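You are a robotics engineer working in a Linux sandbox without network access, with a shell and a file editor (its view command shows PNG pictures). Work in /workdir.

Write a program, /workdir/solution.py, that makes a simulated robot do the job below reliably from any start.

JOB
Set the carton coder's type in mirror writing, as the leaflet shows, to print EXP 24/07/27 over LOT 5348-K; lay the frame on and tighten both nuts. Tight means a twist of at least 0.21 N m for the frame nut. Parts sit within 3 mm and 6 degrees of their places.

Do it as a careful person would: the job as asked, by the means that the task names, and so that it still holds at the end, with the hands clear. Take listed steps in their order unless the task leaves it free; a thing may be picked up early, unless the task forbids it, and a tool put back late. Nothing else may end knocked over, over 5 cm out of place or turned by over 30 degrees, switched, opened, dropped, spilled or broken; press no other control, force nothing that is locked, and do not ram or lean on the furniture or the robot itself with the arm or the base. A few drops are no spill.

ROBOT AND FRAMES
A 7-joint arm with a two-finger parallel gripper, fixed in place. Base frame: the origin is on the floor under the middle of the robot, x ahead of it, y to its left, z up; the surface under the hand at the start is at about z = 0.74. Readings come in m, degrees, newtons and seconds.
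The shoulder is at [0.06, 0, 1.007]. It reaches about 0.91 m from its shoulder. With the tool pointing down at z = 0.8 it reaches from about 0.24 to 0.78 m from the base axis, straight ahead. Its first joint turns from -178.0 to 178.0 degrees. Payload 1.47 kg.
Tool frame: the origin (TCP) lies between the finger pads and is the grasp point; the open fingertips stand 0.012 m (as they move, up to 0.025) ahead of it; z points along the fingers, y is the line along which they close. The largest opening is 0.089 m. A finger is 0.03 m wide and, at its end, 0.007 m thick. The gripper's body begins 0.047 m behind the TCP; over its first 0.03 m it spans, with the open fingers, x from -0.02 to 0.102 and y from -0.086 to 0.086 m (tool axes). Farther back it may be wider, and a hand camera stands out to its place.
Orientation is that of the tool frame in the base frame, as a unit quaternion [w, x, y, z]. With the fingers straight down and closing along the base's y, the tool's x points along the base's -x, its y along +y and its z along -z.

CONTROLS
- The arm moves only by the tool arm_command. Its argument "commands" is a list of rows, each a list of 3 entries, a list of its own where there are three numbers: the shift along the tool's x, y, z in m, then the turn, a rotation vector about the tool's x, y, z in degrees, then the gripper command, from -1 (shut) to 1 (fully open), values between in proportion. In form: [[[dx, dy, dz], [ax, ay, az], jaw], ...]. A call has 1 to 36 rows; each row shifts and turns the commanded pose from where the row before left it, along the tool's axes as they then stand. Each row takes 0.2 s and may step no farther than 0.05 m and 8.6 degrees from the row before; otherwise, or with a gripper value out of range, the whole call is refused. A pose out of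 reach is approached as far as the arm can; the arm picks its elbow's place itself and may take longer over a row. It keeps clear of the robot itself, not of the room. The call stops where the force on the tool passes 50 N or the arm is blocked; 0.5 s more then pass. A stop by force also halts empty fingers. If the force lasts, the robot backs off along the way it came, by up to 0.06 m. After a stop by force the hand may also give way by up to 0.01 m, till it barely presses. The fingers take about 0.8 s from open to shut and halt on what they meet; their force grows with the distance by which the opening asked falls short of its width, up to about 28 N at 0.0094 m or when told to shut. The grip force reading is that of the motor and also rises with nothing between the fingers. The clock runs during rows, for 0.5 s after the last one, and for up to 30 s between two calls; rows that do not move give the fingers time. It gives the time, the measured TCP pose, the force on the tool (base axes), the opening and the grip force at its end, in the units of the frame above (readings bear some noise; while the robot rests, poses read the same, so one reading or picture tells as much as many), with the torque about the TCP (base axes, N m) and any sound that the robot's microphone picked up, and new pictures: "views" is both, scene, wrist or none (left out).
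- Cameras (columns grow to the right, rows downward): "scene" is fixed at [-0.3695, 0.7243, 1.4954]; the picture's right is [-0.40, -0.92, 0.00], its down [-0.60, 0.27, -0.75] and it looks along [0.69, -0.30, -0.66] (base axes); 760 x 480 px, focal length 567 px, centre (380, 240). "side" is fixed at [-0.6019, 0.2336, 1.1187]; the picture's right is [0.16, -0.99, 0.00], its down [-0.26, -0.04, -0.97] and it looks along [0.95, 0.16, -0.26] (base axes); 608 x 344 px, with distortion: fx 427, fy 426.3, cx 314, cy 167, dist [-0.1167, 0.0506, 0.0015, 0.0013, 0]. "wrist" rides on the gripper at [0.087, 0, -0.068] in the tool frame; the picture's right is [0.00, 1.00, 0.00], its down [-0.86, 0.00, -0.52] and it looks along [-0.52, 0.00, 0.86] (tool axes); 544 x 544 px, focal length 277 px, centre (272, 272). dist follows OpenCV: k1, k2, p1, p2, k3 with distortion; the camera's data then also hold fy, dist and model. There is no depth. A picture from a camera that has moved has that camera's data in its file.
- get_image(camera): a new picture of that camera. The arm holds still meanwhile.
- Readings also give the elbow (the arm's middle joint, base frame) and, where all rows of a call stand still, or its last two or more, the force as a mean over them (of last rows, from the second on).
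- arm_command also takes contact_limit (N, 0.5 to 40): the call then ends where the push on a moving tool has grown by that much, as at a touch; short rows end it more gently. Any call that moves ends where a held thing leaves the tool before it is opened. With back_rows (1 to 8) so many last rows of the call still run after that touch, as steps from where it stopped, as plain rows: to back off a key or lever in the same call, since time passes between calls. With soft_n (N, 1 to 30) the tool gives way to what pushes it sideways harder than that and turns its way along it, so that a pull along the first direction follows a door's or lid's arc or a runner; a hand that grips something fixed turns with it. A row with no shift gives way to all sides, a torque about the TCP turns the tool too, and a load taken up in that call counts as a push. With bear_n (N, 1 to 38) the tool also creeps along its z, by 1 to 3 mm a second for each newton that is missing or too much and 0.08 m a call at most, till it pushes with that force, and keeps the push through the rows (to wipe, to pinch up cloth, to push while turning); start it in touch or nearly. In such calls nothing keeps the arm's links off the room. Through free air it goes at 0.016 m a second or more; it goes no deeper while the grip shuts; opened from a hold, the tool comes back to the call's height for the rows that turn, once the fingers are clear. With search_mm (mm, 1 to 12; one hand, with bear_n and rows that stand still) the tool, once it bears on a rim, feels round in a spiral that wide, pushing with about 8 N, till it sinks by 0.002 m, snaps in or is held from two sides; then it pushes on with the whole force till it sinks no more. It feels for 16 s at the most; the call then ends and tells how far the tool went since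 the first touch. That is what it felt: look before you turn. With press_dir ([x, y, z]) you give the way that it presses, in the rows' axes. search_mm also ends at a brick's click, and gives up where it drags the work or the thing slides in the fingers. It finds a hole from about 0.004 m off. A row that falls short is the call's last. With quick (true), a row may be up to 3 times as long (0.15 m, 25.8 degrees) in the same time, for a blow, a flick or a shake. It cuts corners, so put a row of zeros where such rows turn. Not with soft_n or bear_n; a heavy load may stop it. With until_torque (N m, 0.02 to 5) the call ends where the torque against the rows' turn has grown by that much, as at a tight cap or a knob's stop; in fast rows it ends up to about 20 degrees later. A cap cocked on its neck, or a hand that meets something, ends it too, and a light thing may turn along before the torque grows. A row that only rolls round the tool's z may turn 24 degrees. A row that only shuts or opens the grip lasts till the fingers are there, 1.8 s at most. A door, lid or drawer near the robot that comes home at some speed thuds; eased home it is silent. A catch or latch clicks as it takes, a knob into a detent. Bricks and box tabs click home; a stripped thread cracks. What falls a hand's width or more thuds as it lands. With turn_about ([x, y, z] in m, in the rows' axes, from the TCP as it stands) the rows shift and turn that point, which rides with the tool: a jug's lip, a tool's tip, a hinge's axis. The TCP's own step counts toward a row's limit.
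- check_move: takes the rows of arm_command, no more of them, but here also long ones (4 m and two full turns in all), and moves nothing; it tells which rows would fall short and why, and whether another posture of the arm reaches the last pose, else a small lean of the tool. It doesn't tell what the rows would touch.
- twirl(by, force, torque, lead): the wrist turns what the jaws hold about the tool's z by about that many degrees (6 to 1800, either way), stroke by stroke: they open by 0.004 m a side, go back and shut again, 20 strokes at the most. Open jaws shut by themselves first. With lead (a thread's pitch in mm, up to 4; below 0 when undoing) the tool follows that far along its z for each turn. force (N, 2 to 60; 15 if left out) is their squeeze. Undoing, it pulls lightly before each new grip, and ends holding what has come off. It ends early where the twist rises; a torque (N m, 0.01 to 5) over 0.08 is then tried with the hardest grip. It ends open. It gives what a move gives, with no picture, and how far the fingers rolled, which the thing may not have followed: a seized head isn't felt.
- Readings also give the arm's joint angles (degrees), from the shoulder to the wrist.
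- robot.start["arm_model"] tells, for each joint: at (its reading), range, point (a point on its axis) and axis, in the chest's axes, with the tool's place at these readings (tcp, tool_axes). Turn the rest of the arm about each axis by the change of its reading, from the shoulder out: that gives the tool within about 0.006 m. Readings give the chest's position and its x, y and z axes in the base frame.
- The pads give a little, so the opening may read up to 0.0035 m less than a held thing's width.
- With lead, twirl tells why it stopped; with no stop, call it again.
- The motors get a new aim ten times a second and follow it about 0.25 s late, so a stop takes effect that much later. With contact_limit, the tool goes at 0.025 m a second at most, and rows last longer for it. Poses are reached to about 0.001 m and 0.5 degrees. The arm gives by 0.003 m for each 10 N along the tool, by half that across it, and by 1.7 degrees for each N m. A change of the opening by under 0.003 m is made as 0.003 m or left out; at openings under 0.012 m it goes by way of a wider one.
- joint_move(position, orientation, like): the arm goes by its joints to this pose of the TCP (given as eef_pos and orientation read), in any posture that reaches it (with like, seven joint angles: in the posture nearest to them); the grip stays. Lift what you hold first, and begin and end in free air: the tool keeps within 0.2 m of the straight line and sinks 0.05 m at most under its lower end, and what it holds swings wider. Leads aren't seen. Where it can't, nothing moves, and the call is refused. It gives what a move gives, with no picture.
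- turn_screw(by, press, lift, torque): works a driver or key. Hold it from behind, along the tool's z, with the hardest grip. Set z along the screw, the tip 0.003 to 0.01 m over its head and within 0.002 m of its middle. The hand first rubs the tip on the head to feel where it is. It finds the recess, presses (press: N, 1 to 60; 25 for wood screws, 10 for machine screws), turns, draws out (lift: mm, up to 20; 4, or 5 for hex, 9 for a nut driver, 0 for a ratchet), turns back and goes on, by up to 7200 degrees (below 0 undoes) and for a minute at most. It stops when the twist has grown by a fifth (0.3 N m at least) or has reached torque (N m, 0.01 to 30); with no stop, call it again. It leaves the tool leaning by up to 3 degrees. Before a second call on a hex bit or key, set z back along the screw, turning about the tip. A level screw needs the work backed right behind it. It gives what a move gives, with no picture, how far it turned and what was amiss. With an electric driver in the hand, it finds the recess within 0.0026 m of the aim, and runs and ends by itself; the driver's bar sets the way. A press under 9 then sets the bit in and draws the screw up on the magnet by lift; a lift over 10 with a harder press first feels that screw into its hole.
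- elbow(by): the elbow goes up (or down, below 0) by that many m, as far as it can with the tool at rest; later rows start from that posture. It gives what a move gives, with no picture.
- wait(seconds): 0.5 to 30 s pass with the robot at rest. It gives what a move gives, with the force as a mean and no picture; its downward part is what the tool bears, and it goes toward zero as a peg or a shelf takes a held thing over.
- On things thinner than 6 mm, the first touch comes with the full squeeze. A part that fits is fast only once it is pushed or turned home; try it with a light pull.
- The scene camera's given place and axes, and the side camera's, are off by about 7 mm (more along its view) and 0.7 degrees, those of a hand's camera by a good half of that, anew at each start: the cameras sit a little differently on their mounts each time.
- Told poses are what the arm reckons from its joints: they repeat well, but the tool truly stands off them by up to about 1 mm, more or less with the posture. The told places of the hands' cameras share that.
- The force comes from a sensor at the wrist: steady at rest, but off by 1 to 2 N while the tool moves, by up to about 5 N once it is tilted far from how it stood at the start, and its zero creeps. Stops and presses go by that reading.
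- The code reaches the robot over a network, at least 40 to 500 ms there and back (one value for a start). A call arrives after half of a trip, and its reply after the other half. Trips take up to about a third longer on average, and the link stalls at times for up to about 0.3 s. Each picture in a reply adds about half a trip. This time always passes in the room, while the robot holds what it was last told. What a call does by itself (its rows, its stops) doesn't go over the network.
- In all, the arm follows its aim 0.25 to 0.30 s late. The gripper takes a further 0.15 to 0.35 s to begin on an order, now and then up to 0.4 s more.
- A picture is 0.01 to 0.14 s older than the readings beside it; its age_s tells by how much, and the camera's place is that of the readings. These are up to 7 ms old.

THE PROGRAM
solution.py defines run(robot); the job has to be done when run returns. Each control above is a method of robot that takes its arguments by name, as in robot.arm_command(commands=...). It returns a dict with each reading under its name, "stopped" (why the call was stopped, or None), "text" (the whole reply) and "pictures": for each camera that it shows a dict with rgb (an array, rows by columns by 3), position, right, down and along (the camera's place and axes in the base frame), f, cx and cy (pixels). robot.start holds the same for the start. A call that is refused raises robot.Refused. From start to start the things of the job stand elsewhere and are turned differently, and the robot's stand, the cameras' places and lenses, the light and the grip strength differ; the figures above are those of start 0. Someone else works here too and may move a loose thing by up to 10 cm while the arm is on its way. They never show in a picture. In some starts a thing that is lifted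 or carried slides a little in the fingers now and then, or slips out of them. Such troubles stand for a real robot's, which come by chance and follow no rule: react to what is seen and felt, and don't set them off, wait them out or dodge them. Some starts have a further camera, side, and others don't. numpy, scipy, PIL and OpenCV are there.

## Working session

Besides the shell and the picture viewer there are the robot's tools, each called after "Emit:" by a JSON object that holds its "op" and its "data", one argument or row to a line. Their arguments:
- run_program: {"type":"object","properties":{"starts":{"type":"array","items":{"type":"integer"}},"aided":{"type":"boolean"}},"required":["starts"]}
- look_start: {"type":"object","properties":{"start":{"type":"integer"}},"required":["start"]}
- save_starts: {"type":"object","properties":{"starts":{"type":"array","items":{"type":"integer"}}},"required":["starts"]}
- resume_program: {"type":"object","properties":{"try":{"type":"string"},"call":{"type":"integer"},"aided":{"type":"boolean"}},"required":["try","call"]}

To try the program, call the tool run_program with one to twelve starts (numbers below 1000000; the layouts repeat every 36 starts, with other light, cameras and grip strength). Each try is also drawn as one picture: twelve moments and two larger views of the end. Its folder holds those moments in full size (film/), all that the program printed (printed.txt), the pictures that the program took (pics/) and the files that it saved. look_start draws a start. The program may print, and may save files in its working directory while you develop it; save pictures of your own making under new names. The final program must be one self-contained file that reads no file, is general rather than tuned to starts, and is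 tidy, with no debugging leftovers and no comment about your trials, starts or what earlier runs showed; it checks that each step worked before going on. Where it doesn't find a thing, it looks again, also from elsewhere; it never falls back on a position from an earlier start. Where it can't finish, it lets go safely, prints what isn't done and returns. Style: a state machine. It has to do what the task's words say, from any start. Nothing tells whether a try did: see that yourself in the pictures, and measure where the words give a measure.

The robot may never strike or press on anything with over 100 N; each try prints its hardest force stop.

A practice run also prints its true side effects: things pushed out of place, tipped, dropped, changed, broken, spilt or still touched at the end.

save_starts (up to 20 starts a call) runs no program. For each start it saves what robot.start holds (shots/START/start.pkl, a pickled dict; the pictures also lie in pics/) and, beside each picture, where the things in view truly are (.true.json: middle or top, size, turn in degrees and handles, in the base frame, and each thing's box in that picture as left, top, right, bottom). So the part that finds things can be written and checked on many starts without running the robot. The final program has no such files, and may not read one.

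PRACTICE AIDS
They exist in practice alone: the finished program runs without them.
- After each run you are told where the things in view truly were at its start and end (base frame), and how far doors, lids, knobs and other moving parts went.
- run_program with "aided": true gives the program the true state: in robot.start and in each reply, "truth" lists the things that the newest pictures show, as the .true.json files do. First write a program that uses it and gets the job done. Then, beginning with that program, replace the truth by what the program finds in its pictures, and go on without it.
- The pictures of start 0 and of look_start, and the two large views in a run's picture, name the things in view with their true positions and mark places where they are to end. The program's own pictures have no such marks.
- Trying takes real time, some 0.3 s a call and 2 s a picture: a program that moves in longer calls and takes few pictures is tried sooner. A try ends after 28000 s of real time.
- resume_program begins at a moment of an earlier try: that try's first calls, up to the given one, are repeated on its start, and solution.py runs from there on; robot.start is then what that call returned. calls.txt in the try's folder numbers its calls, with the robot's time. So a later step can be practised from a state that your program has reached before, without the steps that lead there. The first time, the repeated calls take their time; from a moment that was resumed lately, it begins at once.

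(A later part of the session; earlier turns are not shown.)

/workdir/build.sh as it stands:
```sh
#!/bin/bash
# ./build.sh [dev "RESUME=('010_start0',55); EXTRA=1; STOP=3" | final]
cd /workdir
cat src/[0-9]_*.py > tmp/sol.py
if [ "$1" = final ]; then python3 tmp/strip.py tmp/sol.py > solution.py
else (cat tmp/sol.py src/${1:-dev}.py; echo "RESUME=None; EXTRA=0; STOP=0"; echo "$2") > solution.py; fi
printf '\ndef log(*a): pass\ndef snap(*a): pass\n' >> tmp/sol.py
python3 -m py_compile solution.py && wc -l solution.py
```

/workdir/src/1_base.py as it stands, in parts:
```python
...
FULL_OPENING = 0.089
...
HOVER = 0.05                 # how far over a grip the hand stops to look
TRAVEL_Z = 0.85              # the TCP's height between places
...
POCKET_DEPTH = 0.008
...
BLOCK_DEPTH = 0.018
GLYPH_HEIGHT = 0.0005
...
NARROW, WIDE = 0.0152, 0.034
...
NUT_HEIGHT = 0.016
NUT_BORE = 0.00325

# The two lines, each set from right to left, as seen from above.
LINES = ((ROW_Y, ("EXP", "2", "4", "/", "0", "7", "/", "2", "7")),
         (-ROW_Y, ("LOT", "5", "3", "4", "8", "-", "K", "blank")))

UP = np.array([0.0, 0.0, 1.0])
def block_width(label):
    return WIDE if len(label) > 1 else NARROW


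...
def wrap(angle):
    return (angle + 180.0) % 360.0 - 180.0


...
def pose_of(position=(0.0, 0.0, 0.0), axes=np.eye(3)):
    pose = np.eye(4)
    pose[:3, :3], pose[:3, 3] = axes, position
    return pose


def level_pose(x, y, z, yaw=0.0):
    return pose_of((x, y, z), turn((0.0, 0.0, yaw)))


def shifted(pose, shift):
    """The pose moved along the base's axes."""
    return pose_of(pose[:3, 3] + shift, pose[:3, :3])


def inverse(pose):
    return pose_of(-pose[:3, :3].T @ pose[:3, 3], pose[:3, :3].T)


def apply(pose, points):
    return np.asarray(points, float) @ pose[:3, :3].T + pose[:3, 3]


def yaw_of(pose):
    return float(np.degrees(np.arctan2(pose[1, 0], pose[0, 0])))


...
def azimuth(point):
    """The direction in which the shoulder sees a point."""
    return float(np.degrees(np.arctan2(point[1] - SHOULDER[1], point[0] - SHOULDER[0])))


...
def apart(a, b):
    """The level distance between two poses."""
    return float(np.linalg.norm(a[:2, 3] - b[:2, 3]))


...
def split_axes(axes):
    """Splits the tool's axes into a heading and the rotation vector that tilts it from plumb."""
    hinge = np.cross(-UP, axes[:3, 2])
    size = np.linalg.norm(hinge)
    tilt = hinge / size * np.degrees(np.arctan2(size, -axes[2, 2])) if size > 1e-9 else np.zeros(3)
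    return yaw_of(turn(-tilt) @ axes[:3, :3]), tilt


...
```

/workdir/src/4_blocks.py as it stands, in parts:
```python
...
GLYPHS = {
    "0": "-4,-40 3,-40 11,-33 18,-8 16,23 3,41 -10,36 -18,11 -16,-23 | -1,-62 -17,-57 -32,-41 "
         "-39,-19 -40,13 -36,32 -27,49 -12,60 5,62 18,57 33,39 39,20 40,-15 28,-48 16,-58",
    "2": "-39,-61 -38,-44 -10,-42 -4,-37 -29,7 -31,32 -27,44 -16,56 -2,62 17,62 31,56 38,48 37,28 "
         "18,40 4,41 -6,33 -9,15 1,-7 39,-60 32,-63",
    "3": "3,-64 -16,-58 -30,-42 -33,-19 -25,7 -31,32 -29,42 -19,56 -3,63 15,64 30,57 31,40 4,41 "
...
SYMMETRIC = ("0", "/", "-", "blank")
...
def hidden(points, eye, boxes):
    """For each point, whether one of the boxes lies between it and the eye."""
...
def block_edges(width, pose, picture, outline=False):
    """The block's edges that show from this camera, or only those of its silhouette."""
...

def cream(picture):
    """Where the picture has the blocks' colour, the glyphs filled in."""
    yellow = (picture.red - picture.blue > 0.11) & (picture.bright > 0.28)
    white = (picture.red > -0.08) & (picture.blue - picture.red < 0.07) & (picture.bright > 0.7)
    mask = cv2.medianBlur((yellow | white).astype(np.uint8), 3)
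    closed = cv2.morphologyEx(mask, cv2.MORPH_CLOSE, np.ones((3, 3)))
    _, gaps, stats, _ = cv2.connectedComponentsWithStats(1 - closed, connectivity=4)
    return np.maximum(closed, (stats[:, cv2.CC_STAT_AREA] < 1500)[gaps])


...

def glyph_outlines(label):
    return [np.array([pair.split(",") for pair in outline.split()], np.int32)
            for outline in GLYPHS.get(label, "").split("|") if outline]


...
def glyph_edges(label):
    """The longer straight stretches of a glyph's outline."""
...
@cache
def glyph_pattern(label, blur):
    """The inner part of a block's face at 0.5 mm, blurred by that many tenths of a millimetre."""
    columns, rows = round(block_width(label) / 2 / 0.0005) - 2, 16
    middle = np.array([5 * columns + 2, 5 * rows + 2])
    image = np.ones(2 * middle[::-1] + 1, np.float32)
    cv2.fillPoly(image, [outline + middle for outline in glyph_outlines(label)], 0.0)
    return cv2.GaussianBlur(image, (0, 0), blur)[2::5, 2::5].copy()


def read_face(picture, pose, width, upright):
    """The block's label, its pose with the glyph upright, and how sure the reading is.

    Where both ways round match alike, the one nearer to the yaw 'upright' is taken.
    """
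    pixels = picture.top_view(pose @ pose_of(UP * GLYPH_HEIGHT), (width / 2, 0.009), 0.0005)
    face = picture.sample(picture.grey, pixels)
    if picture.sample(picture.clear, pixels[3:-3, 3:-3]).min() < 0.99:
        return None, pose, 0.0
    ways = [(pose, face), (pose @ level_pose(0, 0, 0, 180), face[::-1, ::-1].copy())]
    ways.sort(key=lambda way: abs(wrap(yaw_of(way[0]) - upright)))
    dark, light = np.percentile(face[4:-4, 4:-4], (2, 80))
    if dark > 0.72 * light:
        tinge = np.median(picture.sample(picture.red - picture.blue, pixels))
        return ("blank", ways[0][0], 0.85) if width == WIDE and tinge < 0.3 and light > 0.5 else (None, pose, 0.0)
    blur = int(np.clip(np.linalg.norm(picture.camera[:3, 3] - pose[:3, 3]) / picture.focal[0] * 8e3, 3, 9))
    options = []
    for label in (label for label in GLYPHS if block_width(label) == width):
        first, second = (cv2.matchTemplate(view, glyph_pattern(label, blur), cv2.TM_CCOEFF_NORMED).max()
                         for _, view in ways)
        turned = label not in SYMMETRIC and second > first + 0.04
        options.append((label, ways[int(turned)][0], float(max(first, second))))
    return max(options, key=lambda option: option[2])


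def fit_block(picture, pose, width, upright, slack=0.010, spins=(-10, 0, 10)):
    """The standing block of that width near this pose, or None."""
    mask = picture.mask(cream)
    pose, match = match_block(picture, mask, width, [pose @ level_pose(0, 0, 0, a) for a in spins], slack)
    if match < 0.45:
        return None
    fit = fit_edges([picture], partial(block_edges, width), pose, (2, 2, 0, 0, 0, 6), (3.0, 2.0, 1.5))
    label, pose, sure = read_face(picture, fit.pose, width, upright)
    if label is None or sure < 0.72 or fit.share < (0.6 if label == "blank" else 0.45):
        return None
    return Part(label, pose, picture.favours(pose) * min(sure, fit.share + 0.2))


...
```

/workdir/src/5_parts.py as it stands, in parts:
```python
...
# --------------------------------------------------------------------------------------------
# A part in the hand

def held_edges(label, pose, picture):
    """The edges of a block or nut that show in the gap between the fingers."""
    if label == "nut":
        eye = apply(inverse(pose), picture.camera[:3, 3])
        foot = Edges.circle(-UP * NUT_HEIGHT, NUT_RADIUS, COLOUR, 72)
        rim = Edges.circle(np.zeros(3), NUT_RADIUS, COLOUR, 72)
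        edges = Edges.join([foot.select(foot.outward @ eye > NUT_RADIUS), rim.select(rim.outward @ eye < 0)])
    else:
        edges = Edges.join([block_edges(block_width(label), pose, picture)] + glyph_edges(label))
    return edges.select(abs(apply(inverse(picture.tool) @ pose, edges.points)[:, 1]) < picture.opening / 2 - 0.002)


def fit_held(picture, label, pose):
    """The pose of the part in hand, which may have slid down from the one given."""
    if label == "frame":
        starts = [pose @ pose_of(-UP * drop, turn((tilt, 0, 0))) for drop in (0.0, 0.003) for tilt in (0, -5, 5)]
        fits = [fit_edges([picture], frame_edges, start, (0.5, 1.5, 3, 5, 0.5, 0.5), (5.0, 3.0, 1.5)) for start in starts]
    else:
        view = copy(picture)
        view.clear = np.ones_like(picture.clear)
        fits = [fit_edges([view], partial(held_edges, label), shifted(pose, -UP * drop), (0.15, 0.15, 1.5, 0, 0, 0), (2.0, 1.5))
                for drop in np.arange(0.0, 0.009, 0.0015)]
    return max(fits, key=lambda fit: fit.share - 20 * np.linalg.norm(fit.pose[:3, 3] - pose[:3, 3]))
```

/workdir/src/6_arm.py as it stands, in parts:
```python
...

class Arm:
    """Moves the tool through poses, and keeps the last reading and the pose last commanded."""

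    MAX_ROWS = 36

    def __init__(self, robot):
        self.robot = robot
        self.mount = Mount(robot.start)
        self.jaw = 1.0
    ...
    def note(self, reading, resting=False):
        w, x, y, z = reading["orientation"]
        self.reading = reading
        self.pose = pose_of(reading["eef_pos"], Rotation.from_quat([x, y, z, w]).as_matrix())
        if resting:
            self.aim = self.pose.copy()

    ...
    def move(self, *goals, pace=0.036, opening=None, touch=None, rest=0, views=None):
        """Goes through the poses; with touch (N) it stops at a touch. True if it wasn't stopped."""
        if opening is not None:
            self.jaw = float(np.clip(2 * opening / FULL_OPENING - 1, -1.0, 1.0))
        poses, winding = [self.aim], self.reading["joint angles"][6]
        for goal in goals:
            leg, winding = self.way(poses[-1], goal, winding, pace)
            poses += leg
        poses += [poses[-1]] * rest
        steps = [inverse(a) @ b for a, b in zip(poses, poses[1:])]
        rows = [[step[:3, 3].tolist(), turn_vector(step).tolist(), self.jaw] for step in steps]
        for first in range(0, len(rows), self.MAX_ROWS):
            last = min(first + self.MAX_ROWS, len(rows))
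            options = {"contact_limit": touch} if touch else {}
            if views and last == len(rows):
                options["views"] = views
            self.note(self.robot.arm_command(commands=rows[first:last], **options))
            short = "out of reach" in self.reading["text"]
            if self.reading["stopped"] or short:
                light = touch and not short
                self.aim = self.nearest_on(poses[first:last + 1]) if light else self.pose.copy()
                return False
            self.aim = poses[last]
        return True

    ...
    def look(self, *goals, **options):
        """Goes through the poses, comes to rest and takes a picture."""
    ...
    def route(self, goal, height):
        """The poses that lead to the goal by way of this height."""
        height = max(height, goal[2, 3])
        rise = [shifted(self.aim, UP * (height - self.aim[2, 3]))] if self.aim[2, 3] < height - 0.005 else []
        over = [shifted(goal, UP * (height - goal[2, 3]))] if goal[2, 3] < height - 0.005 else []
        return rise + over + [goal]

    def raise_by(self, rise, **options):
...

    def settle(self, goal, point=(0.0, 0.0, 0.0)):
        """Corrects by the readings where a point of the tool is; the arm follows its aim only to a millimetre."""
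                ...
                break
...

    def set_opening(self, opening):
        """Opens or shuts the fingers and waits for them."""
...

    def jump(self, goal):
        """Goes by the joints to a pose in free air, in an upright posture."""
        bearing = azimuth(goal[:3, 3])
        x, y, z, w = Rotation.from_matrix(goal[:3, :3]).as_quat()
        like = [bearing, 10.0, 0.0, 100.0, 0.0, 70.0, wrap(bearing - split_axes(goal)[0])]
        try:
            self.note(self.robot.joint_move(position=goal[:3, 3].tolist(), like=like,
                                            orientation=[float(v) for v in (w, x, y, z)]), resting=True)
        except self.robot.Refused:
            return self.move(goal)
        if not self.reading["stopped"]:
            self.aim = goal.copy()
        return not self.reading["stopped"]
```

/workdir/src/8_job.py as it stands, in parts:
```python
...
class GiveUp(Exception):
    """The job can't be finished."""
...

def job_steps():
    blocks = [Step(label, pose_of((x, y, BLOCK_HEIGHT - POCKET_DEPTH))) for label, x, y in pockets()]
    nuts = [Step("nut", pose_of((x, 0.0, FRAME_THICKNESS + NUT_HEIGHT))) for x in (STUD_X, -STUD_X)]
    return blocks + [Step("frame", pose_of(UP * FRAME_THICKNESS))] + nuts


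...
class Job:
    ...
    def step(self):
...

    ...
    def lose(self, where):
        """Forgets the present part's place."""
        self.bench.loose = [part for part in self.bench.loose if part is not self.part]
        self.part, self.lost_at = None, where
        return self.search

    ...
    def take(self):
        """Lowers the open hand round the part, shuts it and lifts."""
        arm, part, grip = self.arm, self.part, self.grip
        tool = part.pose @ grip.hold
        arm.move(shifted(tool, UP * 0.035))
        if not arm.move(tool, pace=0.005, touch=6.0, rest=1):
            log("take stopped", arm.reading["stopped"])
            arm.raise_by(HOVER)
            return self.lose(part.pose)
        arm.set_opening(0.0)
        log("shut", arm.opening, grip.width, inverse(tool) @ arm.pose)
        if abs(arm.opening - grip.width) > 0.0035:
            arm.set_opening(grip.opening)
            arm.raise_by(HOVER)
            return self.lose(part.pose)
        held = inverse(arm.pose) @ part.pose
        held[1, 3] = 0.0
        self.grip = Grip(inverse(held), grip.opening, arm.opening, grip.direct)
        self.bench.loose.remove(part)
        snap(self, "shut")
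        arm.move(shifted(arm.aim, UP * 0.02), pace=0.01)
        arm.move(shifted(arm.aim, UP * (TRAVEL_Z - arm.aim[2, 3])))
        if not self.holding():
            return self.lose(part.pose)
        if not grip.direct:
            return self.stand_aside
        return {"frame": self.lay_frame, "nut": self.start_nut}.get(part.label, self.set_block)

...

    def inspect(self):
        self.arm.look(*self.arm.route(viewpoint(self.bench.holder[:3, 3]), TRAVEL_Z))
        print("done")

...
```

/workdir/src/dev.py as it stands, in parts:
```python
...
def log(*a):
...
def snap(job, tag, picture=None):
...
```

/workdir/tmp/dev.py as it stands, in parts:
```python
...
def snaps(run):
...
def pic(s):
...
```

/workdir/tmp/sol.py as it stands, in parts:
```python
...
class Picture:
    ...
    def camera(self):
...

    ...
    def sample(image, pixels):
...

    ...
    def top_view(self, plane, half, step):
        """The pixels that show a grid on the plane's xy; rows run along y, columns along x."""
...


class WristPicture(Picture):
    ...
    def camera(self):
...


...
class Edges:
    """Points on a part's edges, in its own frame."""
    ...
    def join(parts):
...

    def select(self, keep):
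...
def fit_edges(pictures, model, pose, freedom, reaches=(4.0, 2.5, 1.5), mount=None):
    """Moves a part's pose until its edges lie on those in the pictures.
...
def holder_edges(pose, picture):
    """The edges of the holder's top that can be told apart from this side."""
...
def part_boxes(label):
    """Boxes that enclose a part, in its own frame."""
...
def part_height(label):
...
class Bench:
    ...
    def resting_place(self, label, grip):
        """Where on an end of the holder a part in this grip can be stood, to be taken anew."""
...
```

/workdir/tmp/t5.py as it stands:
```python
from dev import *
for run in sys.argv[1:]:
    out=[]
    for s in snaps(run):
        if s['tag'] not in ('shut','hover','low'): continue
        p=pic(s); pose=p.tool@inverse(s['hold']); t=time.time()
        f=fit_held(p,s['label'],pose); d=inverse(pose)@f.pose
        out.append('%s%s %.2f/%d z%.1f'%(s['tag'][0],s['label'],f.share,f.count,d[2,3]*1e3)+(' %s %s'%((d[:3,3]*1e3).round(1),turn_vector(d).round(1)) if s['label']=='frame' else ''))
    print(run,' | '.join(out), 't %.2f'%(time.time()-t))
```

```bash
cd /workdir && python3 - <<'E'
p='src/4_blocks.py'; s=open(p).read()
a=s.index('def glyph_outlines'); b=s.index('@cache\ndef glyph_pattern')
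s=s[:a]+s[b:]
s=s.replace('''    cv2.fillPoly(image, [outline + middle for outline in glyph_outlines(label)], 0.0)''','''    cv2.fillPoly(image, [np.array([pair.split(",") for pair in outline.split()], np.int32) + middle
                         for outline in GLYPHS[label].split("|")], 0.0)''')
a=s.index('def read_face'); b=s.index('def fit_block')
s=s[:a]+'''def face_pixels(picture, pose, width):
    return picture.top_view(pose @ pose_of(UP * GLYPH_HEIGHT), (width / 2, BLOCK_DEPTH / 2), 0.0005)


def glyph_match(picture, pose, label):
    """How well the face of a block at this pose matches a glyph, within a millimetre."""
    face = picture.sample(picture.grey, face_pixels(picture, pose, block_width(label)))
    blur = int(np.clip(np.linalg.norm(picture.camera[:3, 3] - pose[:3, 3]) / picture.focal[0] * 8e3, 3, 9))
    return float(cv2.matchTemplate(face, glyph_pattern(label, blur), cv2.TM_CCOEFF_NORMED).max())


def read_face(picture, pose, width, upright):
    """The block's label, its pose with the glyph upright, and how sure the reading is.

    Where both ways round match alike, the one nearer to the yaw 'upright' is taken.
    """
    pixels = face_pixels(picture, pose, width)
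    if picture.sample(picture.clear, pixels[3:-3, 3:-3]).min() < 0.99:
        return None, pose, 0.0
    ways = sorted((pose, pose @ level_pose(0, 0, 0, 180)), key=lambda way: abs(wrap(yaw_of(way) - upright)))
    dark, light = np.percentile(picture.sample(picture.grey, pixels[4:-4, 4:-4]), (2, 80))
    if dark > 0.72 * light:
        tinge = np.median(picture.sample(picture.red - picture.blue, pixels))
        return ("blank", ways[0], 0.85) if width == WIDE and tinge < 0.3 and light > 0.5 else (None, pose, 0.0)
    options = []
    for label in (label for label in GLYPHS if block_width(label) == width):
        first, second = (glyph_match(picture, way, label) for way in ways)
        turned = label not in SYMMETRIC and second > first + 0.04
        options.append((label, ways[int(turned)], max(first, second)))
    return max(options, key=lambda option: option[2])


'''+s[b:]
open(p,'w').write(s)
p='src/5_parts.py'; s=open(p).read()
s=s.replace("edges = Edges.join([block_edges(block_width(label), pose, picture)] + glyph_edges(label))","edges = block_edges(block_width(label), pose, picture)")
s=s.replace('''    return max(fits, key=''','''    if label in GLYPHS:
        for fit in fits:
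            fit.share = (fit.share + 2 * glyph_match(picture, fit.pose, label)) / 3
    return max(fits, key=''')
open(p,'w').write(s)
E
./build.sh dev >/dev/null; cd tmp; python3 t5.py 012_start0 012_start14 012_start28 012_start3
```

```text
012_start0 sEXP 0.73/21 z-0.6 | hEXP 0.61/17 z0.1 | s2 0.60/17 z-2.0 | s2 0.73/18 z-0.2 | h2 0.69/14 z-0.2 | s4 0.63/21 z-0.4 | s4 0.76/18 z0.2 | h4 0.75/19 z0.2 | s/ 0.58/16 z-0.2 | h/ 0.74/23 z-2.7 | h/ 0.77/25 z-2.6 | h/ 0.78/26 z-2.8 t 0.04
012_start14 sEXP 0.64/17 z-0.0 | hEXP 0.79/27 z-0.1 | s2 0.80/22 z-0.1 | h2 0.74/18 z-0.2 | s4 0.80/20 z-0.2 | h4 0.81/19 z-0.2 | h4 0.79/18 z-0.2 | h4 0.82/20 z-0.2 t 0.03
012_start28 sEXP 0.67/17 z-0.5 | sEXP 0.78/27 z-0.8 | hEXP 0.81/27 z-0.7 | s2 0.77/22 z-0.6 | h2 0.74/20 z-0.6 | s4 0.83/26 z-0.3 | h4 0.74/18 z-0.4 | s/ 0.71/24 z-0.5 | h/ 0.67/17 z-0.7 | s0 0.70/18 z-0.2 | h0 0.66/14 z-0.1 | s7 0.72/18 z-0.3 | h7 0.67/13 z-0.2 | s/ 0.69/18 z0.0 | h/ 0.80/24 z-0.1 | s2 0.74/21 z-0.3 | h2 0.81/26 z-0.5 | s7 0.71/16 z-0.4 | h7 0.73/18 z-2.9 | h7 0.74/18 z-2.9 | h7 0.74/18 z-2.8 t 0.05
012_start3 sEXP 0.65/18 z-0.1 | hEXP 0.81/26 z-0.2 | s2 0.67/15 z-0.2 | h2 0.73/18 z-0.2 | s4 0.78/24 z0.1 | h4 0.82/22 z-0.0 | s/ 0.58/11 z0.3 | h/ 0.70/18 z0.2 | s0 0.78/22 z-0.2 | h0 0.72/18 z-0.4 | s7 0.76/24 z0.1 | h7 0.69/14 z0.0 | s/ 0.69/20 z-0.2 | h/ 0.69/16 z-0.2 | s2 0.77/22 z0.2 | h2 0.74/18 z0.0 | s7 0.78/23 z-0.3 | h7 0.85/26 z-0.4 | sLOT 0.58/18 z-0.8 | hLOT 0.80/26 z-0.8 | s5 0.85/27 z-0.5 | h5 0.74/18 z-0.6 | s3 0.82/25 z-0.6 | h3 0.80/22 z-0.6 | s4 0.83/26 z-0.2 | h4 0.90/27 z-0.2 | s8 0.81/25 z0.1 | h8 0.73/17 z0.0 | s- 0.57/17 z0.3 | h- 0.67/15 z0.1 | sK 0.60/10 z-0.6 | hK 0.72/18 z-0.3 | sblank 0.88/23 z0.1 | hblank 1.00/26 z0.3 | sframe 0.86/170 z-0.2 [-0.2 -1.  -0.2] [-0.5 -0.  -0.1] |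 hframe 0.84/167 z-0.2 [-0.1 -1.1 -0.2] [-0.4  0.  -0.2] | lframe 0.84/167 z-0.2 [-0.2 -1.  -0.2] [-0.3 -0.  -0.1] | snut 0.69/34 z0.2 | hnut 0.51/25 z0.1 | snut 0.60/30 z0.2 | hnut 0.50/25 z0.0 t 0.03
```

```bash
cd /workdir
python3 - <<'E'
p='src/6_arm.py'; s=open(p).read()
s=s.replace('''    def jump(self, goal):''','''    def feel_in(self, force):
        """Presses down and feels round in a spiral until the part in hand sinks into its place."""
        self.note(self.robot.arm_command(commands=[[[0.0] * 3, [0.0] * 3, self.jaw]] * 5, bear_n=force, search_mm=3,
                                         press_dir=(-UP @ self.pose[:3, :3]).tolist()), resting=True)

    def screw(self):
        """Screws on what the fingers are round, for up to a minute. True once the twist has risen."""
        self.note(self.robot.twirl(by=1800, force=15, torque=TIGHTENING_TWIST, lead=THREAD_PITCH), resting=True)
        self.jaw = jaw_for(self.opening)
        return bool(self.reading["stopped"])

    def meets_twist(self, twist):
        """Grips anew and turns on a little. True if the thing bears that twist without following."""
        opening = self.opening
        self.move(self.aim @ level_pose(0, 0, 0, -14))
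        self.set_opening(0.0)
        rows = [[[0.0] * 3, [0.0, 0.0, 1.0], self.jaw]] * 12
        self.note(self.robot.arm_command(commands=rows, until_torque=twist), resting=True)
        held = "torque" in (self.reading["stopped"] or "")
        self.set_opening(opening)
        return held

    def jump(self, goal):''')
s=s.replace("self.jaw = float(np.clip(2 * opening / FULL_OPENING - 1, -1.0, 1.0))","self.jaw = jaw_for(opening)")
s=s.replace('''class Arm:''','''def jaw_for(opening):
    return float(np.clip(2 * opening / FULL_OPENING - 1, -1.0, 1.0))


class Arm:''')
open(p,'w').write(s)
p='src/1_base.py'; s=open(p).read()
s=s.replace("NUT_BORE = 0.00325\n","NUT_BORE = 0.00325\nTHREAD_PITCH = 1.0          # mm\nTIGHTENING_TWIST = 0.3      # N m\nTESTING_TWIST = 0.26        # N m; tight means 0.21\n")
open(p,'w').write(s)

p='src/8_job.py'; s=open(p).read()
a=s.index('        if not grip.direct:\n'); b=s.index('    def inspect(self):')
s=s[:a]+'''        return self.deliver if grip.direct else self.stand_aside

    def holding(self):
        return abs(self.arm.opening - self.grip.width) < 0.003

    def carry(self, place):
        """Brings the part in hand over a place, and takes a picture."""
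        tool = place @ self.grip.hold
        return self.arm.look(*self.arm.route(shifted(tool, UP * (TRAVEL_Z - tool[2, 3])), TRAVEL_Z))

    def sits_in_hand(self, picture):
        """Measures how the part has slid in the fingers. False if it can't be made out."""
        expected = picture.tool @ inverse(self.grip.hold)
        fit = fit_held(picture, self.part.label, expected)
        log("held", fit.share, inverse(expected) @ fit.pose)
        snap(self, "hover", picture)
        self.part.pose = expected
        if fit.share < {"nut": 0.35, "frame": 0.65}.get(self.part.label, 0.55):
            return False
        if self.part.label == "frame" or expected[2, 3] - fit.pose[2, 3] > 0.0012:
            self.part.pose = fit.pose
            self.grip.hold = inverse(fit.pose) @ picture.tool
        return True

    def height_over(self, place):
        return (self.arm.pose @ inverse(self.grip.hold))[2, 3] - place[2, 3]

    def lower(self, place, free, touch):
        """Lowers the part in hand towards a place until it touches; it is lined up at the height 'free' above."""
        arm, tool = self.arm, place @ self.grip.hold
        foot = apply(inverse(self.grip.hold), -UP * part_height(self.part.label))
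        if arm.move(shifted(tool, UP * free), pace=0.005, touch=6.0, rest=1):
            arm.settle(shifted(tool, UP * free), foot)
            arm.raise_by(tool[2, 3] - arm.pose[2, 3] - touch * 0.0003 - 0.002, pace=0.002, touch=touch)
        log("lowered", self.height_over(place), bool(arm.reading["stopped"]), (apply(inverse(place) @ arm.pose, foot) * 1e3).round(1))

    def release(self):
        self.arm.set_opening(min(self.grip.width + 0.012, FULL_OPENING))
        self.grip = None
        return self.arm.look(shifted(self.arm.aim, UP * HOVER))

    def stand_aside(self):
        """Stands the part in hand on a free place, to take it anew with a plumb hand."""
        place = self.bench.resting_place(self.part.label, self.grip)
        if place is None:
            raise GiveUp("there is no free place to stand a part on")
        picture = self.carry(place)
        if not self.holding():
            return self.lose(self.arm.pose)
        self.sits_in_hand(picture)
        self.lower(place, 0.008, 4.0)
        self.release()
        self.part.pose = place
        self.bench.loose.append(self.part)
        return self.approach

    # ---- putting parts in their places

    def holder_in(self, picture):
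        """The holder's pose as a close picture shows it."""
        things = [(inverse(part.pose), part_boxes(part.label)) for part in self.bench.fitted + [self.part]]

        def edges_in_view(pose, view):
            edges, eye = holder_edges(pose, view), view.camera[:3, 3]
            covered = np.zeros(len(edges.points), bool)
            for to_thing, boxes in things:
                grown = np.add(boxes, np.array([[-0.002], [0.002]]))
                covered |= hidden(apply(to_thing @ pose, edges.points), apply(to_thing, eye), grown)
            return edges.select(~covered)

        fit = fit_edges([picture], edges_in_view, self.bench.holder, (1, 1, 0.5, 0.05, 0.05, 0.2), (3.0, 2.0, 1.5))
        log("holder", fit.share, fit.count, inverse(self.bench.holder) @ fit.pose)
        return fit.pose if fit.share > 0.6 and fit.count > 60 else self.bench.holder

    def seat_on(self, holder):
        """The present step's seat; a part that is alike in several ways is turned to suit the hand."""
        seat = holder @ self.step.seat
        heading = split_axes(self.grip.hold)[0]
        if self.step.label == "nut":
            return seat @ level_pose(0, 0, 0, azimuth(seat[:3, 3]) - yaw_of(seat) - heading)
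        return seat @ level_pose(0, 0, 0, 180 if self.step.label == "blank" and abs(heading) < 90 else 0)

    def deliver(self):
        """Carries the part to its seat and lowers it in, feeling for the way where it catches."""
        arm, label = self.arm, self.step.label
        entry = ENTRIES.get(label, BLOCK_ENTRY)
        for _ in range(2):
            picture = self.carry(self.seat_on(self.bench.holder))
            if not self.holding():
                return self.lose(arm.pose)
            if not self.sits_in_hand(picture):
                break
            seat = self.seat_on(self.bench.holder if label in ENTRIES else self.holder_in(picture))
            self.lower(seat, entry.free, entry.push)
            if self.holding() and self.height_over(seat) > entry.home:
                snap(self, "high")
                arm.feel_in(max(entry.push, 8.0))
                log("felt", self.height_over(seat), inverse(seat @ self.grip.hold) @ arm.pose)
            if not self.holding():
                arm.move(shifted(arm.aim, UP * HOVER))
                return self.lose(arm.pose)
            if self.height_over(seat) < entry.home:
                self.part.pose = seat
                return self.tighten if label == "nut" else self.let_go
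        return self.stand_aside

    def tighten(self):
        """Runs the nut down its stud, and tests that it is down and tight."""
        arm = self.arm
        for _ in range(7):
            if arm.screw() and arm.meets_twist(TESTING_TWIST):
                log("tight", self.height_over(self.part.pose))
                if self.height_over(self.part.pose) > 0.003:
                    raise GiveUp("a nut binds before it is down")
                return self.let_go
        raise GiveUp("a nut doesn't come tight")

    def let_go(self):
        """Opens the hand, rises and checks that the part sits in its seat."""
        picture = self.release()
        sure = seat_match(picture, self.step.label, self.part.pose)
        log("sits", sure)
        snap(self, "after", picture)
        if sure < 0.3:
            return self.lose(self.part.pose)
        self.bench.fitted.append(self.part)
        self.steps.pop(0)
        self.part = self.lost_at = None
        return self.choose

'''+s[b:]
s=s.replace('''def job_steps():''','''@dataclass(frozen=True)
class Entry:
    """How a part goes into its seat."""
    free: float         # the height at which it is still clear of everything
    push: float         # N
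    home: float         # the height below which it is in


BLOCK_ENTRY = Entry(POCKET_DEPTH + 0.003, 10.0, 0.0017)
ENTRIES = {"frame": Entry(0.028, 5.0, 0.0025), "nut": Entry(0.015, 3.0, 0.008)}


def job_steps():''')
s=s.replace('''        self.part, self.lost_at = None, where
        return self.search''','''        log("LOST", where)
        snap(self, "lost")
        self.part, self.grip, self.lost_at = None, None, where
        return self.search''')
open(p,'w').write(s)

p='src/5_parts.py'; s=open(p).read()
s=s.replace("# A part in the hand","# A part in the hand or in its seat")
s+='''

def seat_match(picture, label, seat):
    """How well a picture agrees, from 0 to 1, with a part sitting in this seat."""
    if label in GLYPHS:
        return glyph_match(picture, seat, label)
    model = {"nut": nut_edges, "frame": frame_edges}.get(label, face_edges)
    fit = fit_edges([picture], model, seat, (1, 1, 0, 0, 0, 0.3), (3.0, 2.0, 1.5))
    return fit.share if apart(fit.pose, seat) < 0.002 else 0.0
'''
open(p,'w').write(s)
p='src/4_blocks.py'; s=open(p).read()
s=s.replace('''def cream(picture):''','''def face_edges(pose, picture):
    """The rim of the blank's face."""
    edges = block_edges(WIDE, pose, picture)
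    return edges.select(edges.points[:, 2] > -1e-6)


def cream(picture):''')
open(p,'w').write(s)
E
./build.sh dev "EXTRA=1"; cd tmp; cat > t6.py <<'E'
from dev import *
for run in sys.argv[1:]:
    out=[]
    for s in snaps(run):
        if s['tag']!='after': continue
        p=pic(s); seat=s['holder']@s['seat']
        out.append('%s %.2f/%.2f'%(s['label'],seat_match(p,s['label'],seat),seat_match(p,s['label'],shifted(seat,-UP*0.005))))
    print(run,' | '.join(out))
E
python3 t6.py 012_start0 012_start14 012_start28 012_start3
```

```text
1659 solution.py
012_start0 EXP 0.84/0.15 | 2 0.91/0.16 | 4 0.91/0.15
012_start14 EXP 0.96/0.28 | 2 0.96/0.13
012_start28 EXP 0.94/0.45 | 2 0.94/0.27 | 4 0.95/0.34 | / 0.95/0.22 | 0 0.95/0.10 | 7 0.94/0.09 | / 0.96/-0.12 | 2 0.95/0.28
012_start3 EXP 0.93/0.24 | 2 0.94/0.18 | 4 0.97/0.31 | / 0.96/-0.14 | 0 0.96/0.13 | 7 0.96/0.10 | / 0.96/-0.11 | 2 0.95/0.12 | 7 0.96/0.19 | LOT 0.93/0.34 | 5 0.96/0.27 | 3 0.97/0.32 | 4 0.97/0.37 | 8 0.96/0.25 | - 0.95/0.62 | K 0.95/0.33 | blank 0.76/0.60 | frame 0.73/0.33 | nut 0.83/0.00
```

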